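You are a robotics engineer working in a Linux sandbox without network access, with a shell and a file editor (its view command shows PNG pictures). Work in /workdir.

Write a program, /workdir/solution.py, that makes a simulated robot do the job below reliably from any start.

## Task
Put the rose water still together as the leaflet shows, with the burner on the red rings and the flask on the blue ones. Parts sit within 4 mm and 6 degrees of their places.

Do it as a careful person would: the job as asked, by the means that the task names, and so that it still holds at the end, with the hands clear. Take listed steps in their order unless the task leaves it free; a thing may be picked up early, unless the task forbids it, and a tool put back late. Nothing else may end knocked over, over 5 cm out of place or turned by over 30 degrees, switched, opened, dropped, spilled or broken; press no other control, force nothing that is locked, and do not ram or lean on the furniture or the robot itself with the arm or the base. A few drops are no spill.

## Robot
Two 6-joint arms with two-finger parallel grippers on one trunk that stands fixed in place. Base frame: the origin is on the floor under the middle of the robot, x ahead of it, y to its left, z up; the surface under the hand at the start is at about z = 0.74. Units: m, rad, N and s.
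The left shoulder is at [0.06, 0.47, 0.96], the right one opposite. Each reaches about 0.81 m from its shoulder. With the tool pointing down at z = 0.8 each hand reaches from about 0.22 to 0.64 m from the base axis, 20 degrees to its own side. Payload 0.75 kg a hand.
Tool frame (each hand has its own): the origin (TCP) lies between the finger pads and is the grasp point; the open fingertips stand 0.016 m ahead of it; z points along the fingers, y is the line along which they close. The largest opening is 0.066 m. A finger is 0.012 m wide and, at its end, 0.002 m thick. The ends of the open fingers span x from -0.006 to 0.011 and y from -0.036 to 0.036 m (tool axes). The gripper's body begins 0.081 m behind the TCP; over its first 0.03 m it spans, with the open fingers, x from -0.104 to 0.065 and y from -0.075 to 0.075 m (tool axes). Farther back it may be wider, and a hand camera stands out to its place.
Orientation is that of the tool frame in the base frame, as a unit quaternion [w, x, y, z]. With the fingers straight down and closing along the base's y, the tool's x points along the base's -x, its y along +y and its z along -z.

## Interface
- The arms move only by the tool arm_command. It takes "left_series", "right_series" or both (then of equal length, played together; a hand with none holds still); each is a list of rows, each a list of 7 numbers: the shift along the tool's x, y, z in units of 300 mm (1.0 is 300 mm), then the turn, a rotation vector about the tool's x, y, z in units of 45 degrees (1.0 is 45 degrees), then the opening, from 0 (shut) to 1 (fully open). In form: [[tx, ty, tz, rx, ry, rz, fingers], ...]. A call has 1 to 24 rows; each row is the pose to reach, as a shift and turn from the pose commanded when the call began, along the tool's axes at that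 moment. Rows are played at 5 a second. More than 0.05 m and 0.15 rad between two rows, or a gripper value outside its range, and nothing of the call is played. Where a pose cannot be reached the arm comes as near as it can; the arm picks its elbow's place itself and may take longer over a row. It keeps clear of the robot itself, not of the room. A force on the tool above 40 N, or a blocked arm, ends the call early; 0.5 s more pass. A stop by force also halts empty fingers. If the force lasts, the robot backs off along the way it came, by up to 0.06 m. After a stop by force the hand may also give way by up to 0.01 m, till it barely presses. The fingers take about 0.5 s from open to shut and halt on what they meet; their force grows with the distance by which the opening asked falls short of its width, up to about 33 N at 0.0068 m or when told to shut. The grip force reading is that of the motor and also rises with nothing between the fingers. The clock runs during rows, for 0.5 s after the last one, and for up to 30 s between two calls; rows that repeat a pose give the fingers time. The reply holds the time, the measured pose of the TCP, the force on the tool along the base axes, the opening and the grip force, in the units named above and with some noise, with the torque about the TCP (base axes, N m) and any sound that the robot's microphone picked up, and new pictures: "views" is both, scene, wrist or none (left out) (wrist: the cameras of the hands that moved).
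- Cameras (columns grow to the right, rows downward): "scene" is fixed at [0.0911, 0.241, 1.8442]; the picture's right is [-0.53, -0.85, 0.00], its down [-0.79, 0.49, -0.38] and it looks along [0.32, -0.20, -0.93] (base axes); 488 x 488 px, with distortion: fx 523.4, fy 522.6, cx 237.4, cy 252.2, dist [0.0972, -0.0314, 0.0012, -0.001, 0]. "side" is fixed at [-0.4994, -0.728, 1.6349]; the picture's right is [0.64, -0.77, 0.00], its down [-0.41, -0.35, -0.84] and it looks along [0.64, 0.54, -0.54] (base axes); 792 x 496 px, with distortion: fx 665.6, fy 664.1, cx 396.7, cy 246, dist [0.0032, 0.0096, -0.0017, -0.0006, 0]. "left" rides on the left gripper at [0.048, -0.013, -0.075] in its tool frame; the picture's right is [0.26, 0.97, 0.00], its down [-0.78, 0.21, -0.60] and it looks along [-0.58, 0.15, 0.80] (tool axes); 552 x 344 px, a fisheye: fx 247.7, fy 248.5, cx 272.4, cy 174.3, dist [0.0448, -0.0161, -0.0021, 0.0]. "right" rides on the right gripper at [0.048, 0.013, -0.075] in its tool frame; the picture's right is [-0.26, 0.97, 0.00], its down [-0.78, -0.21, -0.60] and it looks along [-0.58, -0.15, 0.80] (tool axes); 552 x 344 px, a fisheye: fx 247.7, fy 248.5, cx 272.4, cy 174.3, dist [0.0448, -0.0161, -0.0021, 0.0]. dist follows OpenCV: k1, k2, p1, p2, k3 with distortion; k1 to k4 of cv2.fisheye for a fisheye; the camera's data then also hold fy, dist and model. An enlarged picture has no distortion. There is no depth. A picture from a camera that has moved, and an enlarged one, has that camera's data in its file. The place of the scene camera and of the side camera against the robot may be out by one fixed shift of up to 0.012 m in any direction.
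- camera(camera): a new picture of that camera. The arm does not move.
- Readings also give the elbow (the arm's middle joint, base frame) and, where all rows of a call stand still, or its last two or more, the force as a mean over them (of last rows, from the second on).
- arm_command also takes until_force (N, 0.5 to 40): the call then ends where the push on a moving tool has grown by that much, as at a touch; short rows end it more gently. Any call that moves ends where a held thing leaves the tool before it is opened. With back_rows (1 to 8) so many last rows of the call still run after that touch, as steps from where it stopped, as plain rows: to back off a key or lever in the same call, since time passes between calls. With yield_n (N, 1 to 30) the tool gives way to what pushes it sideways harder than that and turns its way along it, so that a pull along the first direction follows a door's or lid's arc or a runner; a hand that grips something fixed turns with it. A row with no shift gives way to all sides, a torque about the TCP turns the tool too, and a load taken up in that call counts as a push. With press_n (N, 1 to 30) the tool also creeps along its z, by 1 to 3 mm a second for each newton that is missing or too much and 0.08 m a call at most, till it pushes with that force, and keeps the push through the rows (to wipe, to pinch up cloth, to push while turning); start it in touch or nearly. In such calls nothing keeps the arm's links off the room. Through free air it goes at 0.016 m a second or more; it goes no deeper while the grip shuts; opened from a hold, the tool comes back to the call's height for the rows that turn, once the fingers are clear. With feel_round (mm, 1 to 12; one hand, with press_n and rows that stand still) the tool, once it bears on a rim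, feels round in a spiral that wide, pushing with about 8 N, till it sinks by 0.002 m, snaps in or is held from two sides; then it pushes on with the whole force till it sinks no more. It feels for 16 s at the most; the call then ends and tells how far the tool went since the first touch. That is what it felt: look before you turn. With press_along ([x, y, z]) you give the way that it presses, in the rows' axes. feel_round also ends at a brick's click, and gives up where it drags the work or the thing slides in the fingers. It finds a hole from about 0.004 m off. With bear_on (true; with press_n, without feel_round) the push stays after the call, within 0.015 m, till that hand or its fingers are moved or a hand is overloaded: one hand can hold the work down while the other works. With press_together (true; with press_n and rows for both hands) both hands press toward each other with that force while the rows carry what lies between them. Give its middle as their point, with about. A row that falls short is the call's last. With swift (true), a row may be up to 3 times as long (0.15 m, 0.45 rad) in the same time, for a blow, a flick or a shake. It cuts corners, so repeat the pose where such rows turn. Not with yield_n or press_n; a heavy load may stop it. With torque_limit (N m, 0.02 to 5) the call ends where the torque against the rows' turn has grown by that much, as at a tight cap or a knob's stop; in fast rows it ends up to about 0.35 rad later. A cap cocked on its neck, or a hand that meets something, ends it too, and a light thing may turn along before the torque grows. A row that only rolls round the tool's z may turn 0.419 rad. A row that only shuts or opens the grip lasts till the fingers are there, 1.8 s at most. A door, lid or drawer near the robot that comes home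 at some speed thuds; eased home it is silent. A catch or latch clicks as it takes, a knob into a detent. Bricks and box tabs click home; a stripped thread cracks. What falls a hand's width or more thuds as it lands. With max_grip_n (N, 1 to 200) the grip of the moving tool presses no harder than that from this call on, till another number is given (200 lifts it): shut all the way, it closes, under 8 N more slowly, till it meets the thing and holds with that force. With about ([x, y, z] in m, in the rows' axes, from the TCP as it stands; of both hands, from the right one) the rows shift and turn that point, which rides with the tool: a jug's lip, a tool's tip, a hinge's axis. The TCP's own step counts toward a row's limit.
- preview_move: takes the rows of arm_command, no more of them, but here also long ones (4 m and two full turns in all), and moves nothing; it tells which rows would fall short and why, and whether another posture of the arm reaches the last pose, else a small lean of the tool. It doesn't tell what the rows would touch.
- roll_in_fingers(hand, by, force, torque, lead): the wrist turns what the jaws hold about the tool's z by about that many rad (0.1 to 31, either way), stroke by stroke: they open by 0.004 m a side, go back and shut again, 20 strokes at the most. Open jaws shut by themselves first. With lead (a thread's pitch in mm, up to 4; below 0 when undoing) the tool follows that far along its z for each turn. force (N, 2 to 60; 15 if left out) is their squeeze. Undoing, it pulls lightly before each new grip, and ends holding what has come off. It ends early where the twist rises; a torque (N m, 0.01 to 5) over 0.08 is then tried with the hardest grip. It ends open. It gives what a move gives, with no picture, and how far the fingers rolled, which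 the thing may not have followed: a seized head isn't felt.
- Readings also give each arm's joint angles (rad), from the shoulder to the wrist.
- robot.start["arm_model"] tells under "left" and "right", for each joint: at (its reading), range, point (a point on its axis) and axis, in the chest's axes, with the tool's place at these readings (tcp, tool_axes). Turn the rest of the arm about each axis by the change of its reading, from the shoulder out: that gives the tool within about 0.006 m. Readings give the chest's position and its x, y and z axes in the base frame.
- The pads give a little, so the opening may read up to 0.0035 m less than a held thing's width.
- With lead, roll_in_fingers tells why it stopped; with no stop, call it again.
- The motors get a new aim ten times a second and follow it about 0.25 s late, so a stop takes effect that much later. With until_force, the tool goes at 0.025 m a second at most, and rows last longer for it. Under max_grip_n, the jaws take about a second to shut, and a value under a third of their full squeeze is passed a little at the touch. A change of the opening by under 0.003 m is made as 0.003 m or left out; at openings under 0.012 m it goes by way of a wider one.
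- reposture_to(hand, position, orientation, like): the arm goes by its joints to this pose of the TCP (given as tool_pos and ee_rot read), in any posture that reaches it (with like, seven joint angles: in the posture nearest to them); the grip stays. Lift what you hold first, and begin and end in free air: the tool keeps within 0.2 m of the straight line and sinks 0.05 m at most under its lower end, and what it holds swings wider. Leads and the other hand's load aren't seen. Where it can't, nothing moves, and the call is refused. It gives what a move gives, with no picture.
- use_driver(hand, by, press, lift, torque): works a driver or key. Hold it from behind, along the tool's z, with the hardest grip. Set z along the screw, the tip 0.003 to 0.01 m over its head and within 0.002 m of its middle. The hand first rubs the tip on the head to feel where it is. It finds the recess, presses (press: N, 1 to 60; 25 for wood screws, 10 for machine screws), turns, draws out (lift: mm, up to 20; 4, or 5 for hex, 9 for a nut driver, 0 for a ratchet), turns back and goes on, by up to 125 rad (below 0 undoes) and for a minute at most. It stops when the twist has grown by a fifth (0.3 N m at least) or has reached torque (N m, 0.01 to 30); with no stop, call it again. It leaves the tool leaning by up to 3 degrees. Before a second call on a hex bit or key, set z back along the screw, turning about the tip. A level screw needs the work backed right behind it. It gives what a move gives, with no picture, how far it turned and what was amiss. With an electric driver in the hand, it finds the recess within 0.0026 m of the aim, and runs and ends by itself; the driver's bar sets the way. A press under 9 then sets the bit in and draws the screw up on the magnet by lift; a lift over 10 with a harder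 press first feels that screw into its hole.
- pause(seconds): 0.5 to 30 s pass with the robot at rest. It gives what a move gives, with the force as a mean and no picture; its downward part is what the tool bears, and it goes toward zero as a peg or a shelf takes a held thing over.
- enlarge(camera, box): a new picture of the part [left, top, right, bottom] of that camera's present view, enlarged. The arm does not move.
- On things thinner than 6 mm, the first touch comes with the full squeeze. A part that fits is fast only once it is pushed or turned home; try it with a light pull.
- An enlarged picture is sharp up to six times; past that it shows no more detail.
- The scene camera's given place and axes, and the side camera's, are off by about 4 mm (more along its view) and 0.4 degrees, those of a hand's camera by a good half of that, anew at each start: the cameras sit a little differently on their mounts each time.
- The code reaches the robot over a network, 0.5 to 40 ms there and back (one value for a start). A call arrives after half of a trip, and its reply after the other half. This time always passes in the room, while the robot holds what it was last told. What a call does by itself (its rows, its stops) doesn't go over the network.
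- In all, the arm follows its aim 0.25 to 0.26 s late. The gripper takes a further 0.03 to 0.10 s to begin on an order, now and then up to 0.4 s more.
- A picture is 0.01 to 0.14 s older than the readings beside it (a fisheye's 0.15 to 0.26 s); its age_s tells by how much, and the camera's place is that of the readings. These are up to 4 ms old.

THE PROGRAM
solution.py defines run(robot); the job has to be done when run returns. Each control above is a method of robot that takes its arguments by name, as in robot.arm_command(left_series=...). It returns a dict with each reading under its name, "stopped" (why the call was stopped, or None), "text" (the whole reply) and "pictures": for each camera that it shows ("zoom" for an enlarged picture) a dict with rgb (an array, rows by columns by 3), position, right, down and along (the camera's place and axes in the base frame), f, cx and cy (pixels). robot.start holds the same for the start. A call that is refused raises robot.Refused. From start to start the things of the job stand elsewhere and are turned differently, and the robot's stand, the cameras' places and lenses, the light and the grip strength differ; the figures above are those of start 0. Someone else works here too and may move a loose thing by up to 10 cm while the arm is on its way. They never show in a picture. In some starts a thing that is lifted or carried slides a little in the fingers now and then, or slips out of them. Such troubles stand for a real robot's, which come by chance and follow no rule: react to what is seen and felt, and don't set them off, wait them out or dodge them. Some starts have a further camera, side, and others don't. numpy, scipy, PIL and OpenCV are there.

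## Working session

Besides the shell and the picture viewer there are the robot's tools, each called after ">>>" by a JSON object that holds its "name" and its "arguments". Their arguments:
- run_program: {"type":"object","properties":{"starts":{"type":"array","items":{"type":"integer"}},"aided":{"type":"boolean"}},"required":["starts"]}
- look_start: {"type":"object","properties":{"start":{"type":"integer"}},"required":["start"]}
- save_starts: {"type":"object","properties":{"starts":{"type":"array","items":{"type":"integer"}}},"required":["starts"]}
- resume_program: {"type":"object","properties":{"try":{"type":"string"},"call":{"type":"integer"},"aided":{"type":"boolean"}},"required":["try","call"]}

Start 0 reads:
time: 0.0
left_tool_pos: [0.3231, 0.1463, 1.0431]
left_ee_rot: [-0.003, 0.0, 1.0, 0.003]
left_force: [0.3, 1.0, -0.2]
left_wrist_torque: [0.03, 0.01, -0.03]
left_gripper_width: 0.066
left_grip_force: 0.0
left_joint angles: [0.888, 0.204, 0.0, 1.363, 0.0, 1.585, 0.888]
left_elbow: [0.135, 0.3779, 1.2421]
right_tool_pos: [0.3428, -0.0889, 1.0153]
right_ee_rot: [-0.004, 0.0, 1.0, -0.007]
right_force: [0.6, 0.0, 0.8]
right_wrist_torque: [0.02, -0.02, -0.01]
right_gripper_width: 0.066
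right_grip_force: 0.1
right_joint angles: [0.932, 0.424, 0.0, 1.124, 0.0, 1.609, 0.932]
right_elbow: [0.166, -0.3269, 1.2091]
chest position: [-0.0001, -0.0002, 0.96]
chest axes: [[1.0, 0.0, 0.0], [0.0, 1.0, 0.0], [0.0, 0.0, 1.0]]
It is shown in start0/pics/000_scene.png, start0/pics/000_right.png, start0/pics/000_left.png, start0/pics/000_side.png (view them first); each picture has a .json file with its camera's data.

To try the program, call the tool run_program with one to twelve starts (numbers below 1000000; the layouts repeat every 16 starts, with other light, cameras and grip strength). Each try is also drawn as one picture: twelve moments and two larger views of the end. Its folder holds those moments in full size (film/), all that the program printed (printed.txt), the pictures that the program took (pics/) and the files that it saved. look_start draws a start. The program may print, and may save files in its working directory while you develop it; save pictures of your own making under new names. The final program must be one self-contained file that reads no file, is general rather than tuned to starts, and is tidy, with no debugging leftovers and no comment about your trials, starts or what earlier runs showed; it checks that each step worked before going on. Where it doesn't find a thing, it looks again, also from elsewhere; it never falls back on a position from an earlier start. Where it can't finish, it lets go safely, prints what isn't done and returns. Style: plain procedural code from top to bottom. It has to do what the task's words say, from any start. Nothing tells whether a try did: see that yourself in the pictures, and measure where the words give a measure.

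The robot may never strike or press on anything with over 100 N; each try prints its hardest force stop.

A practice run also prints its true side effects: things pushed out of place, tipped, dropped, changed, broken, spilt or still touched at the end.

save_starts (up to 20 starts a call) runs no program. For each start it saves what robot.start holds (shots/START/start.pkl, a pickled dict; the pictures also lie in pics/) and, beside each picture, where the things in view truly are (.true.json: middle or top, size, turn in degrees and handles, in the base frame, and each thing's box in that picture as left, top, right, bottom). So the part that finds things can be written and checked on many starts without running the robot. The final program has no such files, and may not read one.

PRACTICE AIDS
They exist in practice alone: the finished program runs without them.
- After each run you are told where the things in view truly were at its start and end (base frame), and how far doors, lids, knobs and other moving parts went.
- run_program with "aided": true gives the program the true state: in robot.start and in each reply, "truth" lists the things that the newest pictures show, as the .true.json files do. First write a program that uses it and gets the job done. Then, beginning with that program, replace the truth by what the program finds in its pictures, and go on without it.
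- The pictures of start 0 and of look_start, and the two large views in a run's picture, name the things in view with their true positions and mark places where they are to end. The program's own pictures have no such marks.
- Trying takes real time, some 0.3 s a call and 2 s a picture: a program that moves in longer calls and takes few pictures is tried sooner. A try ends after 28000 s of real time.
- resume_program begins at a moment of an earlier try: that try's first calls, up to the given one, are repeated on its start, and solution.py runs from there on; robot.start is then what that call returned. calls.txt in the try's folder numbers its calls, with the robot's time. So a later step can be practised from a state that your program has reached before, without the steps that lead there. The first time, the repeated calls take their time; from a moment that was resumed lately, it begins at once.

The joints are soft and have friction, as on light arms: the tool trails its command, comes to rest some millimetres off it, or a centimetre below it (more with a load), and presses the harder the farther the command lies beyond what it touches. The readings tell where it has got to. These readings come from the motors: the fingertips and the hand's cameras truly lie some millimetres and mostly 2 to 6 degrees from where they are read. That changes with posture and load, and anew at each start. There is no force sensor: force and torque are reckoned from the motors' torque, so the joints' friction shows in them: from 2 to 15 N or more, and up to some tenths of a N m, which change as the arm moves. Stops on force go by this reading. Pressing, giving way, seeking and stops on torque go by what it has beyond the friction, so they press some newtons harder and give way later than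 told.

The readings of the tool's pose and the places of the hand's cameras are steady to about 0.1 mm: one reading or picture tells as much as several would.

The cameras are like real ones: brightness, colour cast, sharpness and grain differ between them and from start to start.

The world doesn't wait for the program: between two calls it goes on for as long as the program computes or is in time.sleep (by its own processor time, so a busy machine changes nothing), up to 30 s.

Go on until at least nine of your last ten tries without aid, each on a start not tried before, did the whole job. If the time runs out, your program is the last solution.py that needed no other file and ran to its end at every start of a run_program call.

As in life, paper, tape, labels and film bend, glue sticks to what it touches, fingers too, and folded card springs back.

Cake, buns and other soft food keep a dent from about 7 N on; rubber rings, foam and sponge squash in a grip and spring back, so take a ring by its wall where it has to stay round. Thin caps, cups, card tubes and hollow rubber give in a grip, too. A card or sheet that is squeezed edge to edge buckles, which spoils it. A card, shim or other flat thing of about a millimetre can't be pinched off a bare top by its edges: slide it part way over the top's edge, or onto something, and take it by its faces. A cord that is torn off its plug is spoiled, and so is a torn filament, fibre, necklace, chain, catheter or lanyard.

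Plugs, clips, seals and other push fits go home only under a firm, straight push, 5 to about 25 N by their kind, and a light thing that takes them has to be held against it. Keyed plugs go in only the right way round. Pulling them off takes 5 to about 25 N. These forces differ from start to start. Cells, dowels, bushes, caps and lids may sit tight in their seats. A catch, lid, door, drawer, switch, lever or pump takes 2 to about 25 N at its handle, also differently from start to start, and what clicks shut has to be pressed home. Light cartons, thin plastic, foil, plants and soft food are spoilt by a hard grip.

```bash
cd /workdir; ls -laR . | head -50; for f in start0/pics/*.json; do echo $f; cat $f; echo; done; nproc; free -g; python3 -V
```

```text
.:
total 16
drwxr-xr-x  4 agent agent 4096 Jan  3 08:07 .
drwxr-xr-x 22 root  root  4096 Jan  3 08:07 ..
drwxr-xr-x  2 agent agent 4096 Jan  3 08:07 pics
drwxr-xr-x  3 agent agent 4096 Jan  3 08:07 start0

./pics:
total 8
drwxr-xr-x 2 agent agent 4096 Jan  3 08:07 .
drwxr-xr-x 4 agent agent 4096 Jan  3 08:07 ..

./start0:
total 12
drwxr-xr-x 3 agent agent 4096 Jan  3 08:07 .
drwxr-xr-x 4 agent agent 4096 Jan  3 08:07 ..
drwxr-xr-x 2 agent agent 4096 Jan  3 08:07 pics

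./start0/pics:
total 1488
drwxr-xr-x 2 agent agent   4096 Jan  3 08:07 .
drwxr-xr-x 3 agent agent   4096 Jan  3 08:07 ..
-rw-r--r-- 1 agent agent    271 Jan  1  1970 000_left.json
-rw-r--r-- 1 agent agent 269681 Jan  1  1970 000_left.png
-rw-r--r-- 1 agent agent    272 Jan  1  1970 000_right.json
-rw-r--r-- 1 agent agent 327587 Jan  1  1970 000_right.png
-rw-r--r-- 1 agent agent    276 Jan  1  1970 000_scene.json
-rw-r--r-- 1 agent agent 353231 Jan  1  1970 000_scene.png
-rw-r--r-- 1 agent agent    276 Jan  1  1970 000_side.json
-rw-r--r-- 1 agent agent 544359 Jan  1  1970 000_side.png
start0/pics/000_left.json
{"position": [0.2764, 0.1346, 1.118], "right": [-0.2574, 0.9663, 0.0092], "down": [0.7792, 0.2018, 0.5934], "along": [0.5715, 0.1599, -0.8049], "f": 247.7, "cx": 272.4, "cy": 174.3, "fy": 248.5, "dist": [0.0448, -0.0161, -0.0021, 0.0], "model": "fisheye", "age_s": 0.236}
start0/pics/000_right.json
{"position": [0.2963, -0.0756, 1.0905], "right": [0.2542, 0.967, -0.0155], "down": [0.7825, -0.1962, 0.591], "along": [0.5684, -0.1623, -0.8066], "f": 247.7, "cx": 272.4, "cy": 174.3, "fy": 248.5, "dist": [0.0448, -0.0161, -0.0021, 0.0], "model": "fisheye", "age_s": 0.24}
start0/pics/000_scene.json
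{"position": [0.0911, 0.241, 1.8442], "right": [-0.5288, -0.8487, 0.0], "down": [-0.7861, 0.4898, -0.3769], "along": [0.3199, -0.1993, -0.9262], "f": 523.4, "cx": 237.4, "cy": 252.2, "fy": 522.6, "dist": [0.0972, -0.0314, 0.0012, -0.001, 0], "model": "radial", "age_s": 0.027}
start0/pics/000_side.json
{"position": [-0.4994, -0.728, 1.6349], "right": [0.644, -0.7651, 0.0], "down": [-0.4141, -0.3486, -0.8409], "along": [0.6433, 0.5415, -0.5413], "f": 665.6, "cx": 396.7, "cy": 246.0, "fy": 664.1, "dist": [0.0032, 0.0096, -0.0017, -0.0006, 0], "model": "radial", "age_s": 0.03}
2
               total        used        free      shared  buff/cache   available
Mem:               3           0           3           0           0           3
Swap:              0           0           0
Python 3.13.15
```

View /workdir/start0/pics/000_scene.png

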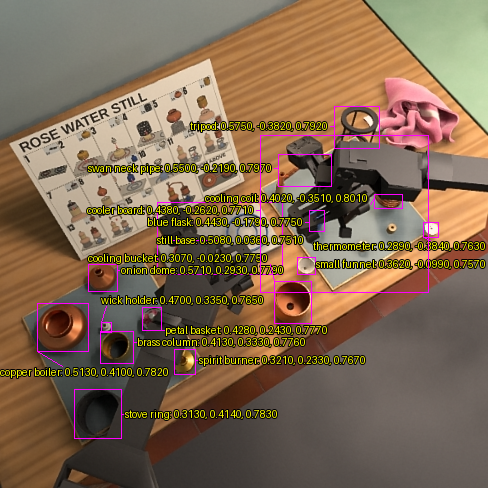

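View /workdir/start0/pics/000_right.png

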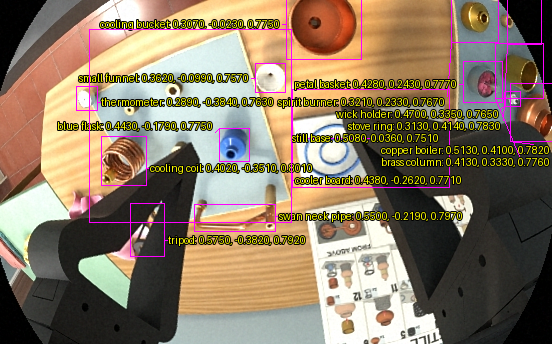

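View /workdir/start0/pics/000_left.png

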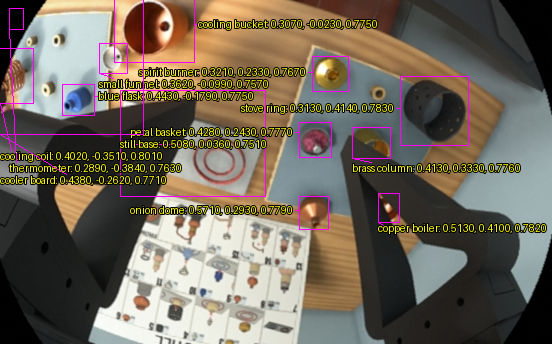

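View /workdir/start0/pics/000_side.png

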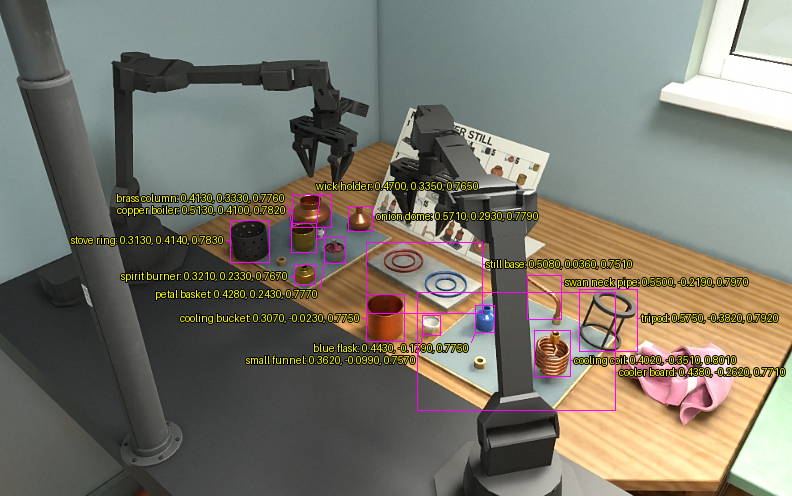

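>>> {"name": "save_starts", "arguments": {"starts": [0,1,2,3,4,5,6,7,8,9,10,11,12,13,14,15]}}

```text
shots/0: start.pkl, pics/000_scene.true.json, pics/000_right.true.json, pics/000_left.true.json, pics/000_side.true.json
shots/1: start.pkl, pics/000_scene.true.json, pics/000_right.true.json, pics/000_left.true.json, pics/000_side.true.json
shots/2: start.pkl, pics/000_scene.true.json, pics/000_right.true.json, pics/000_left.true.json, pics/000_side.true.json
shots/3: start.pkl, pics/000_scene.true.json, pics/000_right.true.json, pics/000_left.true.json, pics/000_side.true.json
shots/4: start.pkl, pics/000_scene.true.json, pics/000_right.true.json, pics/000_left.true.json, pics/000_side.true.json
shots/5: start.pkl, pics/000_scene.true.json, pics/000_right.true.json, pics/000_left.true.json, pics/000_side.true.json
shots/6: start.pkl, pics/000_scene.true.json, pics/000_right.true.json, pics/000_left.true.json, pics/000_side.true.json
shots/7: start.pkl, pics/000_scene.true.json, pics/000_right.true.json, pics/000_left.true.json, pics/000_side.true.json
shots/8: start.pkl, pics/000_scene.true.json, pics/000_right.true.json, pics/000_left.true.json, pics/000_side.true.json
shots/9: start.pkl, pics/000_scene.true.json, pics/000_right.true.json, pics/000_left.true.json, pics/000_side.true.json
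shots/10: start.pkl, pics/000_scene.true.json, pics/000_right.true.json, pics/000_left.true.json, pics/000_side.true.json
shots/11: start.pkl, pics/000_scene.true.json, pics/000_right.true.json, pics/000_left.true.json, pics/000_side.true.json
shots/12: start.pkl, pics/000_scene.true.json, pics/000_right.true.json, pics/000_left.true.json, pics/000_side.true.json
shots/13: start.pkl, pics/000_scene.true.json, pics/000_right.true.json, pics/000_left.true.json, pics/000_side.true.json
shots/14: start.pkl, pics/000_scene.true.json, pics/000_right.true.json, pics/000_left.true.json, pics/000_side.true.json
shots/15: start.pkl, pics/000_scene.true.json, pics/000_right.true.json, pics/000_left.true.json, pics/000_side.true.json
```

```bash
cd /workdir; ls shots/0 shots/0/pics; cat shots/0/pics/000_scene.true.json; echo; python3 -c "
import pickle
s=pickle.load(open('shots/0/start.pkl','rb'))
for k,v in s.items():
    if k=='pictures':
        for c,p in v.items():
            print(c,{a:(b if a!='rgb' else b.shape) for a,b in p.items()})
    else: print(k,repr(v))
"; pip list 2>/dev/null; which gcc g++ cc clang
```

```text
shots/0:
pics
start.pkl

shots/0/pics:
000_left.json
000_left.png
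000_left.true.json
000_right.json
000_right.png
000_right.true.json
000_scene.json
000_scene.png
000_scene.true.json
000_side.json
000_side.png
000_side.true.json
{"time_s": 0.0, "things": [{"name": "still base", "centre": [0.508, 0.036, 0.751], "size": [0.256, 0.124, 0.022], "yaw": -95.0, "tilt": 0, "foot_top_z": [0.74, 0.762], "box": [157, 202, 282, 274]}, {"name": "spirit burner", "centre": [0.321, 0.233, 0.767], "size": [0.048, 0.048, 0.034], "yaw": -4.0, "tilt": 0, "foot_top_z": [0.75, 0.784], "box": [174, 349, 195, 374]}, {"name": "wick holder", "centre": [0.47, 0.335, 0.765], "size": [0.02, 0.02, 0.031], "yaw": -95.0, "tilt": 0, "foot_top_z": [0.75, 0.781], "box": [101, 322, 111, 332]}, {"name": "stove ring", "centre": [0.313, 0.414, 0.783], "size": [0.082, 0.082, 0.066], "yaw": -113.0, "tilt": 0, "foot_top_z": [0.75, 0.816], "box": [74, 389, 121, 438]}, {"name": "copper boiler", "centre": [0.513, 0.41, 0.782], "size": [0.098, 0.098, 0.064], "yaw": -90.0, "tilt": 0, "foot_top_z": [0.75, 0.814], "box": [37, 303, 88, 351]}, {"name": "brass column", "centre": [0.413, 0.333, 0.776], "size": [0.055, 0.055, 0.053], "yaw": -90.0, "tilt": 0, "foot_top_z": [0.75, 0.803], "box": [100, 331, 133, 363]}, {"name": "petal basket", "centre": [0.428, 0.243, 0.777], "size": [0.049, 0.049, 0.054], "yaw": -90.0, "tilt": 0, "foot_top_z": [0.75, 0.804], "box": [142, 307, 161, 330]}, {"name": "onion dome", "centre": [0.571, 0.293, 0.779], "size": [0.058, 0.058, 0.058], "yaw": -173.0, "tilt": 0, "foot_top_z": [0.75, 0.808], "box": [88, 264, 117, 291]}, {"name": "blue flask", "centre": [0.443, -0.179, 0.775], "size": [0.04, 0.04, 0.05], "yaw": 60.0, "tilt": 0, "foot_top_z": [0.75, 0.8], "box": [309, 210, 324, 231]}, {"name": "small funnel", "centre": [0.362, -0.099, 0.757], "size": [0.037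, 0.037, 0.034], "yaw": -170.0, "tilt": 0, "foot_top_z": [0.74, 0.774], "box": [297, 257, 315, 274]}, {"name": "tripod", "centre": [0.575, -0.382, 0.792], "size": [0.084, 0.085, 0.09], "yaw": 119.0, "tilt": 11, "foot_top_z": [0.738, 0.847], "box": [334, 106, 379, 148]}, {"name": "cooling bucket", "centre": [0.307, -0.023, 0.775], "size": [0.073, 0.073, 0.07], "yaw": -171.0, "tilt": 0, "foot_top_z": [0.74, 0.81], "box": [274, 281, 311, 323]}, {"name": "cooling coil", "centre": [0.402, -0.351, 0.801], "size": [0.062, 0.062, 0.102], "yaw": -171.0, "tilt": 0, "foot_top_z": [0.75, 0.852], "box": [374, 194, 402, 208]}, {"name": "swan neck pipe", "centre": [0.55, -0.219, 0.797], "size": [0.149, 0.015, 0.089], "yaw": -90.0, "tilt": 0, "foot_top_z": [0.753, 0.842], "box": [278, 154, 331, 186]}, {"name": "thermometer", "centre": [0.289, -0.384, 0.763], "size": [0.03, 0.03, 0.028], "yaw": 165.0, "tilt": 0, "foot_top_z": [0.749, 0.777], "box": [423, 222, 438, 237]}, {"name": "cooler board", "centre": [0.438, -0.262, 0.771], "size": [0.28, 0.3, 0.062], "yaw": -90.0, "tilt": 0, "foot_top_z": [0.74, 0.802], "box": [260, 135, 428, 292]}]}
stopped None
text 'time: 0.0\nleft_tool_pos: [0.3231, 0.1463, 1.0431]\nleft_ee_rot: [-0.003, 0.0, 1.0, 0.003]\nleft_force: [0.3, 1.0, -0.2]\nleft_wrist_torque: [0.03, 0.01, -0.03]\nleft_gripper_width: 0.066\nleft_grip_force: 0.0\nleft_joint angles: [0.888, 0.204, 0.0, 1.363, 0.0, 1.585, 0.888]\nleft_elbow: [0.135, 0.3779, 1.2421]\nright_tool_pos: [0.3428, -0.0889, 1.0153]\nright_ee_rot: [-0.004, 0.0, 1.0, -0.007]\nright_force: [0.6, 0.0, 0.8]\nright_wrist_torque: [0.02, -0.02, -0.01]\nright_gripper_width: 0.066\nright_grip_force: 0.1\nright_joint angles: [0.932, 0.424, 0.0, 1.124, 0.0, 1.609, 0.932]\nright_elbow: [0.166, -0.3269, 1.2091]\nchest position: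 [-0.0001, -0.0002, 0.96]\nchest axes: [[1.0, 0.0, 0.0], [0.0, 1.0, 0.0], [0.0, 0.0, 1.0]]'
time 0.0
left_tool_pos [0.3231, 0.1463, 1.0431]
left_ee_rot [-0.003, 0.0, 1.0, 0.003]
left_force [0.3, 1.0, -0.2]
left_wrist_torque [0.03, 0.01, -0.03]
left_gripper_width 0.066
left_grip_force 0.0
left_joint angles [0.888, 0.204, 0.0, 1.363, 0.0, 1.585, 0.888]
left_elbow [0.135, 0.3779, 1.2421]
right_tool_pos [0.3428, -0.0889, 1.0153]
right_ee_rot [-0.004, 0.0, 1.0, -0.007]
right_force [0.6, 0.0, 0.8]
right_wrist_torque [0.02, -0.02, -0.01]
right_gripper_width 0.066
right_grip_force 0.1
right_joint angles [0.932, 0.424, 0.0, 1.124, 0.0, 1.609, 0.932]
right_elbow [0.166, -0.3269, 1.2091]
chest position [-0.0001, -0.0002, 0.96]
chest axes [[1.0, 0.0, 0.0], [0.0, 1.0, 0.0], [0.0, 0.0, 1.0]]
scene {'position': array([0.0911, 0.241 , 1.8442]), 'right': array([-0.5288, -0.8487,  0.    ]), 'down': array([-0.7861,  0.4898, -0.3769]), 'along': array([ 0.3199, -0.1993, -0.9262]), 'f': 523.4, 'cx': 237.4, 'cy': 252.2, 'fy': 522.6, 'dist': array([ 0.0972, -0.0314,  0.0012, -0.001 ,  0.    ]), 'model': 'radial', 'age_s': 0.027, 'rgb': (488, 488, 3)}
right {'position': array([ 0.2963, -0.0756,  1.0905]), 'right': array([ 0.2542,  0.967 , -0.0155]), 'down': array([ 0.7825, -0.1962,  0.591 ]), 'along': array([ 0.5684, -0.1623, -0.8066]), 'f': 247.7, 'cx': 272.4, 'cy': 174.3, 'fy': 248.5, 'dist': array([ 0.0448, -0.0161, -0.0021,  0.    ]), 'model': 'fisheye', 'age_s': 0.24, 'rgb': (344, 552, 3)}
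left {'position': array([0.2764, 0.1346, 1.118 ]), 'right': array([-0.2574,  0.9663,  0.0092]), 'down': array([0.7792, 0.2018, 0.5934]), 'along': array([ 0.5715,  0.1599, -0.8049]), 'f': 247.7, 'cx': 272.4, 'cy': 174.3, 'fy': 248.5, 'dist': array([ 0.0448, -0.0161, -0.0021,  0.    ]), 'model': 'fisheye', 'age_s': 0.236, 'rgb': (344, 552, 3)}
side {'position': array([-0.4994, -0.728 ,  1.6349]), 'right': array([ 0.644 , -0.7651,  0.    ]), 'down': array([-0.4141, -0.3486, -0.8409]), 'along': array([ 0.6433,  0.5415, -0.5413]), 'f': 665.6, 'cx': 396.7, 'cy': 246.0, 'fy': 664.1, 'dist': array([ 0.0032,  0.0096, -0.0017, -0.0006,  0.    ]), 'model': 'radial', 'age_s': 0.03, 'rgb': (496, 792, 3)}
arm_model {'left': {'at': [0.88855, 0.2042, 0.00017, 1.3624, -0.00017, 1.58458, 0.88837], 'range': [[-3.05433, 3.05433], [-1.81514, 1.22173], [0.0, 0.0], [0.03491, 3.10669], [-3.05433, 3.05433], [-1.8326, 2.19911], [-3.05433, 3.05433]], 'point': [[0.06, 0.47, -0.048], [0.06, 0.47, 0.0], [0.06, 0.47, 0.0], [0.1351, 0.3775, 0.2817], [0.2613, 0.2223, 0.2825], [0.3243, 0.1447, 0.2829], [0.3237, 0.1455, 0.1782]], 'axis': [[0.0, 0.0, -1.0], [0.7761, 0.6306, 0.0], [0.0, 0.0, 0.0], [0.7761, 0.6306, 0.0], [-0.6306, 0.7761, -0.0041], [0.7761, 0.6306, 0.0001], [0.006, -0.0076, 1.0]], 'slides': [False, False, False, False, False, False, False], 'tcp': [0.3232, 0.1462, 0.0832], 'tool_axes': [[-1.0, -0.0007, 0.0052], [-0.0007, 1.0, 0.0076], [-0.0052, 0.0076, -1.0]]}, 'right': {'at': [0.93288, 0.42499, 0.0, 1.12469, 0.00035, 1.60884, 0.93113], 'range': [[-3.05433, 3.05433], [-1.81514, 1.22173], [0.0, 0.0], [0.03491, 3.10669], [-3.05433, 3.05433], [-1.8326, 2.19911], [-3.05433, 3.05433]], 'point': [[0.06, -0.47, -0.0481], [0.06, -0.47, 0.0], [0.06, -0.47, 0.0], [0.166, -0.3271, 0.2488], [0.2851, -0.1664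, 0.253], [0.3446, -0.0861, 0.2551], [0.3435, -0.0875, 0.1504]], 'axis': [[0.0, 0.0, 1.0], [-0.8033, 0.5955, 0.0], [0.0, 0.0, 0.0], [-0.8033, 0.5955, 0.0], [0.5954, 0.8031, 0.0211], [-0.8033, 0.5955, 0.0003], [-0.0104, -0.0134, -0.9999]], 'slides': [False, False, False, False, False, False, False], 'tcp': [0.3426, -0.0888, 0.0554], 'tool_axes': [[-1.0, -0.0008, 0.0096], [-0.0009, 0.9999, -0.0134], [-0.0096, -0.0134, -0.9999]]}}which: no gcc in (/usr/local/sbin:/usr/local/bin:/usr/sbin:/usr/bin:/sbin:/bin)
which: no g++ in (/usr/local/sbin:/usr/local/bin:/usr/sbin:/usr/bin:/sbin:/bin)
which: no cc in (/usr/local/sbin:/usr/local/bin:/usr/sbin:/usr/bin:/sbin:/bin)
which: no clang in (/usr/local/sbin:/usr/local/bin:/usr/sbin:/usr/bin:/sbin:/bin)
```

```bash
cd /workdir; mkdir -p v; cat > mont.py <<'EOF'
import sys, cv2, numpy as np
def mont(ims, cols, scale=1.0, out=None):
    ims=[cv2.imread(i) if isinstance(i,str) else i for i in ims]
    ims=[cv2.resize(i,None,fx=scale,fy=scale,interpolation=cv2.INTER_CUBIC if scale>1 else cv2.INTER_AREA) if scale!=1 else i for i in ims]
    h=max(i.shape[0] for i in ims); w=max(i.shape[1] for i in ims)
    rows=(len(ims)+cols-1)//cols
    M=np.zeros((rows*h,cols*w,3),np.uint8)
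    for k,i in enumerate(ims):
        r,c=divmod(k,cols); M[r*h:r*h+i.shape[0],c*w:c*w+i.shape[1]]=i
    if out: cv2.imwrite(out,M)
    return M
if __name__=='__main__':
    mont(sys.argv[4:],int(sys.argv[2]),float(sys.argv[3]),sys.argv[1])
EOF
python3 mont.py v/a.png 3 1 shots/{1,2,3,4,5,6}/pics/000_scene.png
python3 -c "
import numpy, scipy, cv2, PIL; print(numpy.__version__, scipy.__version__, cv2.__version__, PIL.__version__)
import pkgutil; print([m.name for m in pkgutil.iter_modules() if 'site-packages' in str(m.module_finder)])
"
cat > solution.py <<'EOF'
import numpy as np
from PIL import Image
def run(robot):
    r=robot.enlarge(camera='scene', box=[0,40,250,290])
    print(r['text']); print({k:(v if k!='rgb' else v.shape) for k,v in r['pictures']['zoom'].items()})
    for y in (50,120,190):
        for x in (0,80,160):
            r=robot.enlarge(camera='scene', box=[x,y,x+90,y+90])
    print(r['text']); print({k:(v if k!='rgb' else v.shape) for k,v in r['pictures']['zoom'].items()})
    print([a for a in dir(robot) if not a.startswith('_')])
EOF
```

```text
2.3.5 1.16.1 4.12.0 12.3.0
['OpenGL', 'PIL', 'absl', 'etils', 'fsspec', 'glfw', 'importlib_resources', 'mujoco', 'numpy', 'scipy', 'typing_extensions', 'zipp']
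```

View /workdir/v/a.png

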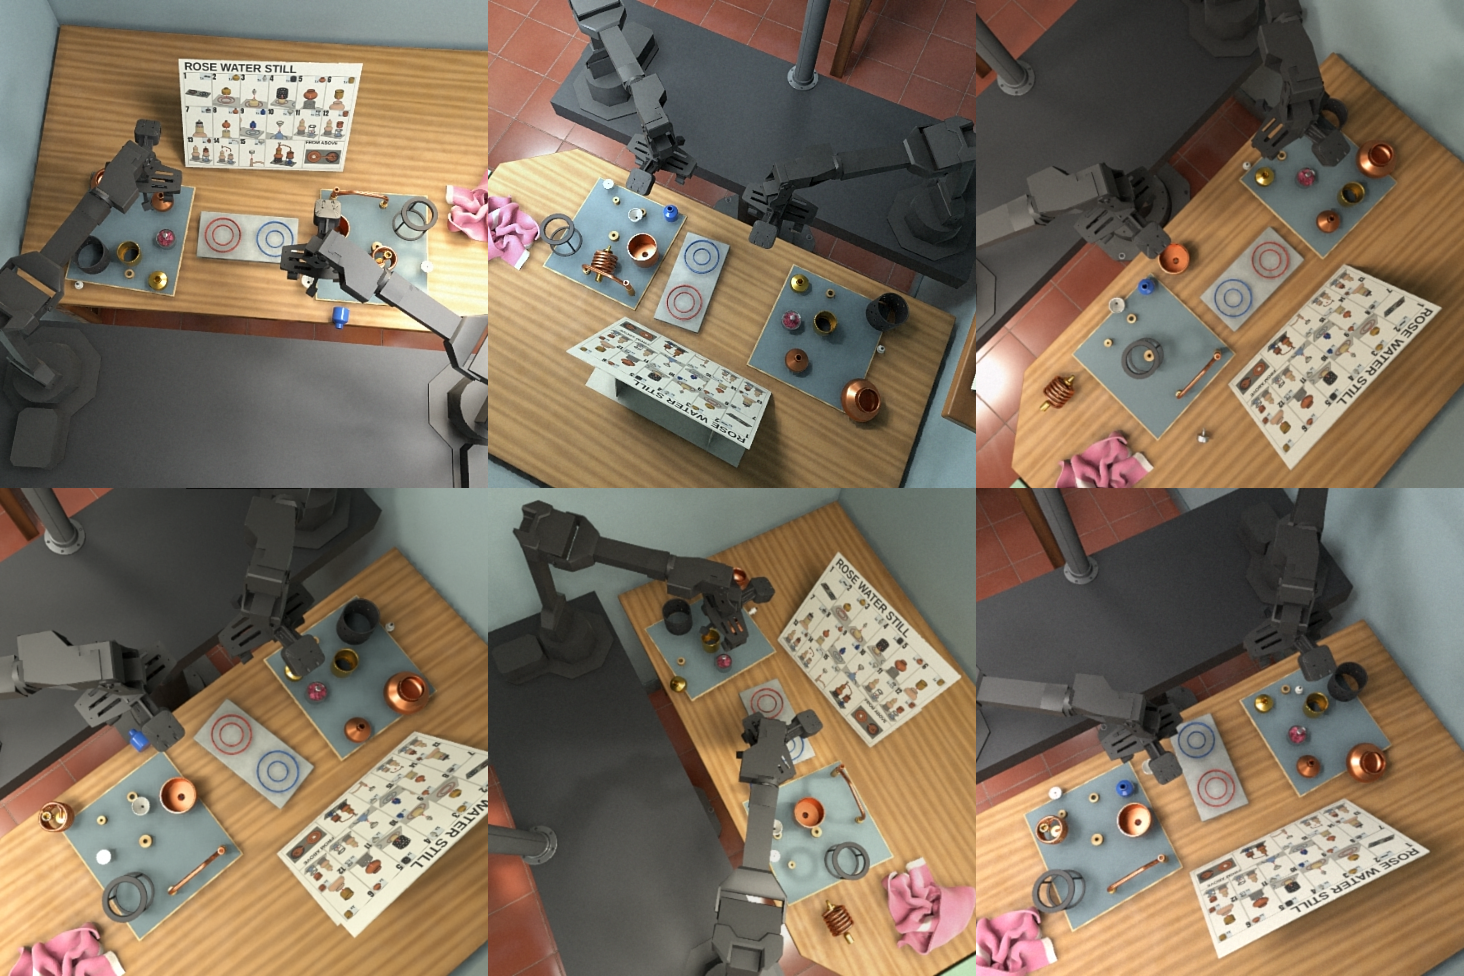

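>>> {"name": "run_program", "arguments": {"starts": [0]}}

```text
start 0: the program ran to its end; ended at 0 s after 10 calls; force stops 0; side effects: none; picture: runs/002_start0/film.png
truly, at the start (base frame, m): still base middle [0.508, 0.036, 0.751], turned -95.0 degrees; spirit burner middle [0.321, 0.233, 0.767], turned -4.0 degrees; wick holder middle [0.47, 0.335, 0.765], turned -95.0 degrees; stove ring middle [0.313, 0.414, 0.783], turned -113.0 degrees; copper boiler middle [0.513, 0.41, 0.782], turned -90.0 degrees; brass column middle [0.413, 0.333, 0.776], turned -90.0 degrees; petal basket middle [0.428, 0.243, 0.777], turned -90.0 degrees; onion dome middle [0.571, 0.293, 0.779], turned -173.0 degrees; blue flask middle [0.443, -0.179, 0.775], turned 60.0 degrees; small funnel middle [0.362, -0.099, 0.757], turned -170.0 degrees; tripod middle [0.575, -0.382, 0.792], turned 119.0 degrees; cooling bucket middle [0.307, -0.023, 0.775], turned -171.0 degrees; cooling coil middle [0.402, -0.351, 0.801], turned -171.0 degrees; swan neck pipe middle [0.55, -0.219, 0.797], turned -90.0 degrees; thermometer middle [0.289, -0.384, 0.763], turned 165.0 degrees; cooler board middle [0.438, -0.262, 0.771], turned -90.0 degrees
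truly, at the end (base frame, m): still base middle [0.508, 0.036, 0.751], turned -95.0 degrees; spirit burner middle [0.321, 0.233, 0.767], turned -4.0 degrees; wick holder middle [0.47, 0.335, 0.765], turned -95.0 degrees; stove ring middle [0.313, 0.414, 0.783], turned -113.0 degrees; copper boiler middle [0.513, 0.41, 0.782], turned -90.0 degrees; brass column middle [0.413, 0.333, 0.776], turned -90.0 degrees; petal basket middle [0.428, 0.243, 0.777], turned -90.0 degrees; onion dome middle [0.571, 0.293, 0.779], turned -173.0 degrees; blue flask middle [0.443, -0.179, 0.775], turned 60.0 degrees; small funnel middle [0.362, -0.099, 0.757], turned -170.0 degrees; tripod middle [0.575, -0.382, 0.792], turned 119.0 degrees; cooling bucket middle [0.307, -0.023, 0.775], turned -171.0 degrees; cooling coil middle [0.402, -0.351, 0.801], turned -171.0 degrees; swan neck pipe middle [0.55, -0.219, 0.797], turned -90.0 degrees; thermometer middle [0.289, -0.384, 0.763], turned 165.0 degrees; cooler board middle [0.438, -0.262, 0.771], turned -90.0 degrees
1.97 times; it has an f, cx and cy of its own
{'position': array([0.0911, 0.241 , 1.8442]), 'right': array([-0.5288, -0.8487,  0.    ]), 'down': array([-0.7861,  0.4898, -0.3769]), 'along': array([ 0.3199, -0.1993, -0.9262]), 'f': 1031.7, 'cx': 460.9, 'cy': 413.4, 'age_s': 0.024, 'rgb': (488, 488, 3)}
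5.42 times; it has an f, cx and cy of its own
{'position': array([0.0911, 0.241 , 1.8442]), 'right': array([-0.5288, -0.8487,  0.    ]), 'down': array([-0.7861,  0.4898, -0.3769]), 'along': array([ 0.3199, -0.1993, -0.9262]), 'f': 2836.8, 'cx': 418.8, 'cy': 337.2, 'age_s': 0.025, 'rgb': (488, 488, 3)}
['Refused', 'start']
```

```bash
cd /workdir; ls runs/002_start0 runs/002_start0/*; cat runs/002_start0/calls.txt; cat > solution.py <<'EOF'
import numpy as np
from PIL import Image
def run(robot):
    r=robot.enlarge(camera='scene', box=[172,20,372,220])
    for y in (66,116):
        for x in (178,236,294):
            r=robot.enlarge(camera='scene', box=[x,y,x+66,y+66])
    print(r['text'])
EOF
python3 - <<'EOF'
import json,glob
for s in range(16):
    T={}
    for f in glob.glob(f'/workdir/shots/{s}/pics/*.true.json'):
        for t in json.load(open(f))['things']: T[t['name']]=t
    print('start',s,len(T))
    for n,t in T.items():
        print('   %-16s'%n,t['centre'],t['yaw'],t['tilt'],t['foot_top_z'],{k:v for k,v in t.items() if k not in('name','centre','yaw','tilt','foot_top_z','box','size')} or '') if (t['tilt']>0 or n=='still base') else None
EOF
```

```text
runs/002_start0/calls.txt
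runs/002_start0/film.png
runs/002_start0/printed.txt
runs/002_start0/solution.py

runs/002_start0:
calls.txt
film
film.png
pics
printed.txt
solution.py

runs/002_start0/film:
00_0s.png
01_0s.png
02_0s.png
03_0s.png
04_0s.png
05_0s.png
06_0s.png
07_0s.png
08_0s.png
09_0s.png
10_0s.png
11_0s.png

runs/002_start0/pics:
000_left.json
000_left.png
000_right.json
000_right.png
000_scene.json
000_scene.png
000_side.json
000_side.png
001_zoom.json
001_zoom.png
002_zoom.json
002_zoom.png
003_zoom.json
003_zoom.png
004_zoom.json
004_zoom.png
005_zoom.json
005_zoom.png
006_zoom.json
006_zoom.png
007_zoom.json
007_zoom.png
008_zoom.json
008_zoom.png
009_zoom.json
009_zoom.png
010_zoom.json
010_zoom.png
1 0.0 s enlarge
2 0.0 s enlarge
3 0.1 s enlarge
4 0.1 s enlarge
5 0.1 s enlarge
6 0.1 s enlarge
7 0.1 s enlarge
8 0.1 s enlarge
9 0.1 s enlarge
10 0.1 s enlarge
start 0 16
   still base       [0.508, 0.036, 0.751] -95.0 0 [0.74, 0.762] 
   tripod           [0.575, -0.382, 0.792] 119.0 11 [0.738, 0.847] 
start 1 16
   still base       [0.437, 0.058, 0.751] -90.0 0 [0.74, 0.762] 
   blue flask       [0.245, -0.183, 0.759] 82.0 91 [0.732, 0.787] 
start 2 16
   still base       [0.451, -0.023, 0.751] -173.0 0 [0.74, 0.762] 
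   stove ring       [0.316, 0.463, 0.781] 74.0 12 [0.737, 0.825] 
   copper boiler    [0.545, 0.484, 0.781] 152.0 16 [0.731, 0.83] 
   cooling coil     [0.516, -0.248, 0.781] -78.0 90 [0.75, 0.812] 
start 3 16
   still base       [0.539, 0.042, 0.751] -91.0 0 [0.74, 0.762] 
   small funnel     [0.335, -0.237, 0.757] 133.0 18 [0.733, 0.782] 
   cooling coil     [0.384, -0.476, 0.771] 1.0 90 [0.731, 0.811] 
   thermometer      [0.706, -0.314, 0.755] 33.0 90 [0.736, 0.775] 
start 4 16
   still base       [0.426, 0.039, 0.751] 13.0 0 [0.74, 0.762] 
   blue flask       [0.243, -0.147, 0.76] 96.0 90 [0.732, 0.788] 
start 5 16
   still base       [0.467, 0.031, 0.751] -95.0 0 [0.74, 0.762] 
   spirit burner    [0.27, 0.263, 0.764] -110.0 22 [0.736, 0.792] 
   wick holder      [0.584, 0.386, 0.75] 91.0 70 [0.734, 0.767] 
   copper boiler    [0.571, 0.481, 0.779] 35.0 13 [0.733, 0.826] 
   blue flask       [0.333, -0.102, 0.768] 73.0 12 [0.739, 0.798] 
   small funnel     [0.318, -0.223, 0.768] 27.0 7 [0.748, 0.788] 
   cooling coil     [0.349, -0.479, 0.771] -178.0 90 [0.73, 0.813] 
start 6 16
   still base       [0.398, 0.043, 0.751] 173.0 0 [0.74, 0.762] 
   copper boiler    [0.588, 0.39, 0.78] 31.0 15 [0.732, 0.828] 
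start 7 16
   still base       [0.487, 0.091, 0.751] -69.0 0 [0.74, 0.762] 
   stove ring       [0.352, 0.536, 0.781] 124.0 12 [0.737, 0.826] 
start 8 16
   still base       [0.478, 0.051, 0.751] -90.0 0 [0.74, 0.762] 
   stove ring       [0.36, 0.493, 0.78] 106.0 11 [0.738, 0.822] 
start 9 16
   still base       [0.39, 0.077, 0.751] -162.0 0 [0.74, 0.762] 
   spirit burner    [0.28, 0.312, 0.763] -62.0 18 [0.737, 0.789] 
   blue flask       [0.292, -0.074, 0.76] 176.0 90 [0.733, 0.787] 
   cooling coil     [0.293, -0.463, 0.771] -3.0 90 [0.731, 0.811] 
start 10 16
   still base       [0.536, 0.052, 0.751] 28.0 0 [0.74, 0.762] 
   tripod           [0.662, -0.371, 0.795] 100.0 1 [0.749, 0.841] 
   thermometer      [0.387, -0.334, 0.754] -121.0 21 [0.733, 0.774] 
start 11 16
   still base       [0.454, 0.044, 0.751] -93.0 0 [0.74, 0.762] 
   copper boiler    [0.601, 0.438, 0.778] 10.0 12 [0.736, 0.821] 
start 12 16
   still base       [0.513, 0.042, 0.751] -98.0 0 [0.74, 0.762] 
   copper boiler    [0.621, 0.493, 0.779] -86.0 12 [0.736, 0.821] 
   blue flask       [0.383, -0.103, 0.769] -4.0 18 [0.739, 0.8] 
start 13 16
   still base       [0.522, 0.039, 0.751] 74.0 0 [0.74, 0.762] 
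   spirit burner    [0.382, 0.25, 0.765] -117.0 27 [0.735, 0.795] 
   stove ring       [0.38, 0.376, 0.781] -78.0 12 [0.739, 0.824] 
start 14 16
   still base       [0.455, 0.098, 0.751] 176.0 0 [0.74, 0.762] 
   copper boiler    [0.604, 0.44, 0.778] 120.0 12 [0.733, 0.824] 
start 15 16
   still base       [0.535, 0.032, 0.751] -88.0 0 [0.74, 0.762] 
   stove ring       [0.341, 0.472, 0.779] -10.0 9 [0.738, 0.82] 
   copper boiler    [0.649, 0.429, 0.779] -163.0 13 [0.734, 0.824] 
```

>>> {"name": "run_program", "arguments": {"starts": [1]}}

```text
start 1: the program ran to its end; ended at 0 s after 7 calls; force stops 0; side effects: none; picture: runs/003_start1/film.png
truly, at the start (base frame, m): still base middle [0.437, 0.058, 0.751], turned -90.0 degrees; spirit burner middle [0.304, 0.273, 0.767], turned -81.0 degrees; wick holder middle [0.28, 0.47, 0.755], turned 53.0 degrees; stove ring middle [0.353, 0.445, 0.783], turned -95.0 degrees; copper boiler middle [0.544, 0.424, 0.782], turned 129.0 degrees; brass column middle [0.363, 0.349, 0.776], turned 116.0 degrees; petal basket middle [0.412, 0.264, 0.777], turned -95.0 degrees; onion dome middle [0.514, 0.285, 0.779], turned -95.0 degrees; blue flask middle [0.245, -0.183, 0.759], turned 82.0 degrees; small funnel middle [0.331, -0.103, 0.757], turned 112.0 degrees; tripod middle [0.503, -0.354, 0.795], turned -90.0 degrees; cooling bucket middle [0.458, -0.153, 0.785], turned 123.0 degrees; cooling coil middle [0.39, -0.276, 0.801], turned 122.0 degrees; swan neck pipe middle [0.55, -0.219, 0.797], turned -90.0 degrees; thermometer middle [0.388, -0.39, 0.764], turned -140.0 degrees; boiler board middle [0.43, 0.358, 0.752], turned -95.0 degrees
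truly, at the end (base frame, m): still base middle [0.437, 0.058, 0.751], turned -90.0 degrees; spirit burner middle [0.304, 0.273, 0.767], turned -81.0 degrees; wick holder middle [0.28, 0.47, 0.755], turned 53.0 degrees; stove ring middle [0.353, 0.445, 0.783], turned -95.0 degrees; copper boiler middle [0.544, 0.424, 0.782], turned 129.0 degrees; brass column middle [0.363, 0.349, 0.776], turned 116.0 degrees; petal basket middle [0.412, 0.264, 0.777], turned -95.0 degrees; onion dome middle [0.514, 0.285, 0.779], turned -95.0 degrees; blue flask middle [0.245, -0.183, 0.759], turned 82.0 degrees; small funnel middle [0.331, -0.103, 0.757], turned 112.0 degrees; tripod middle [0.503, -0.354, 0.795], turned -90.0 degrees; cooling bucket middle [0.458, -0.153, 0.785], turned 123.0 degrees; cooling coil middle [0.39, -0.276, 0.801], turned 122.0 degrees; swan neck pipe middle [0.55, -0.219, 0.797], turned -90.0 degrees; thermometer middle [0.388, -0.39, 0.764], turned -140.0 degrees; boiler board middle [0.43, 0.358, 0.752], turned -95.0 degrees
7.42 times; it has an f, cx and cy of its own
```

```bash
cd /workdir; python3 mont.py v/a.png 3 1.3 runs/003_start1/pics/00[2-7]_zoom.png
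```

```text
(no output)
```

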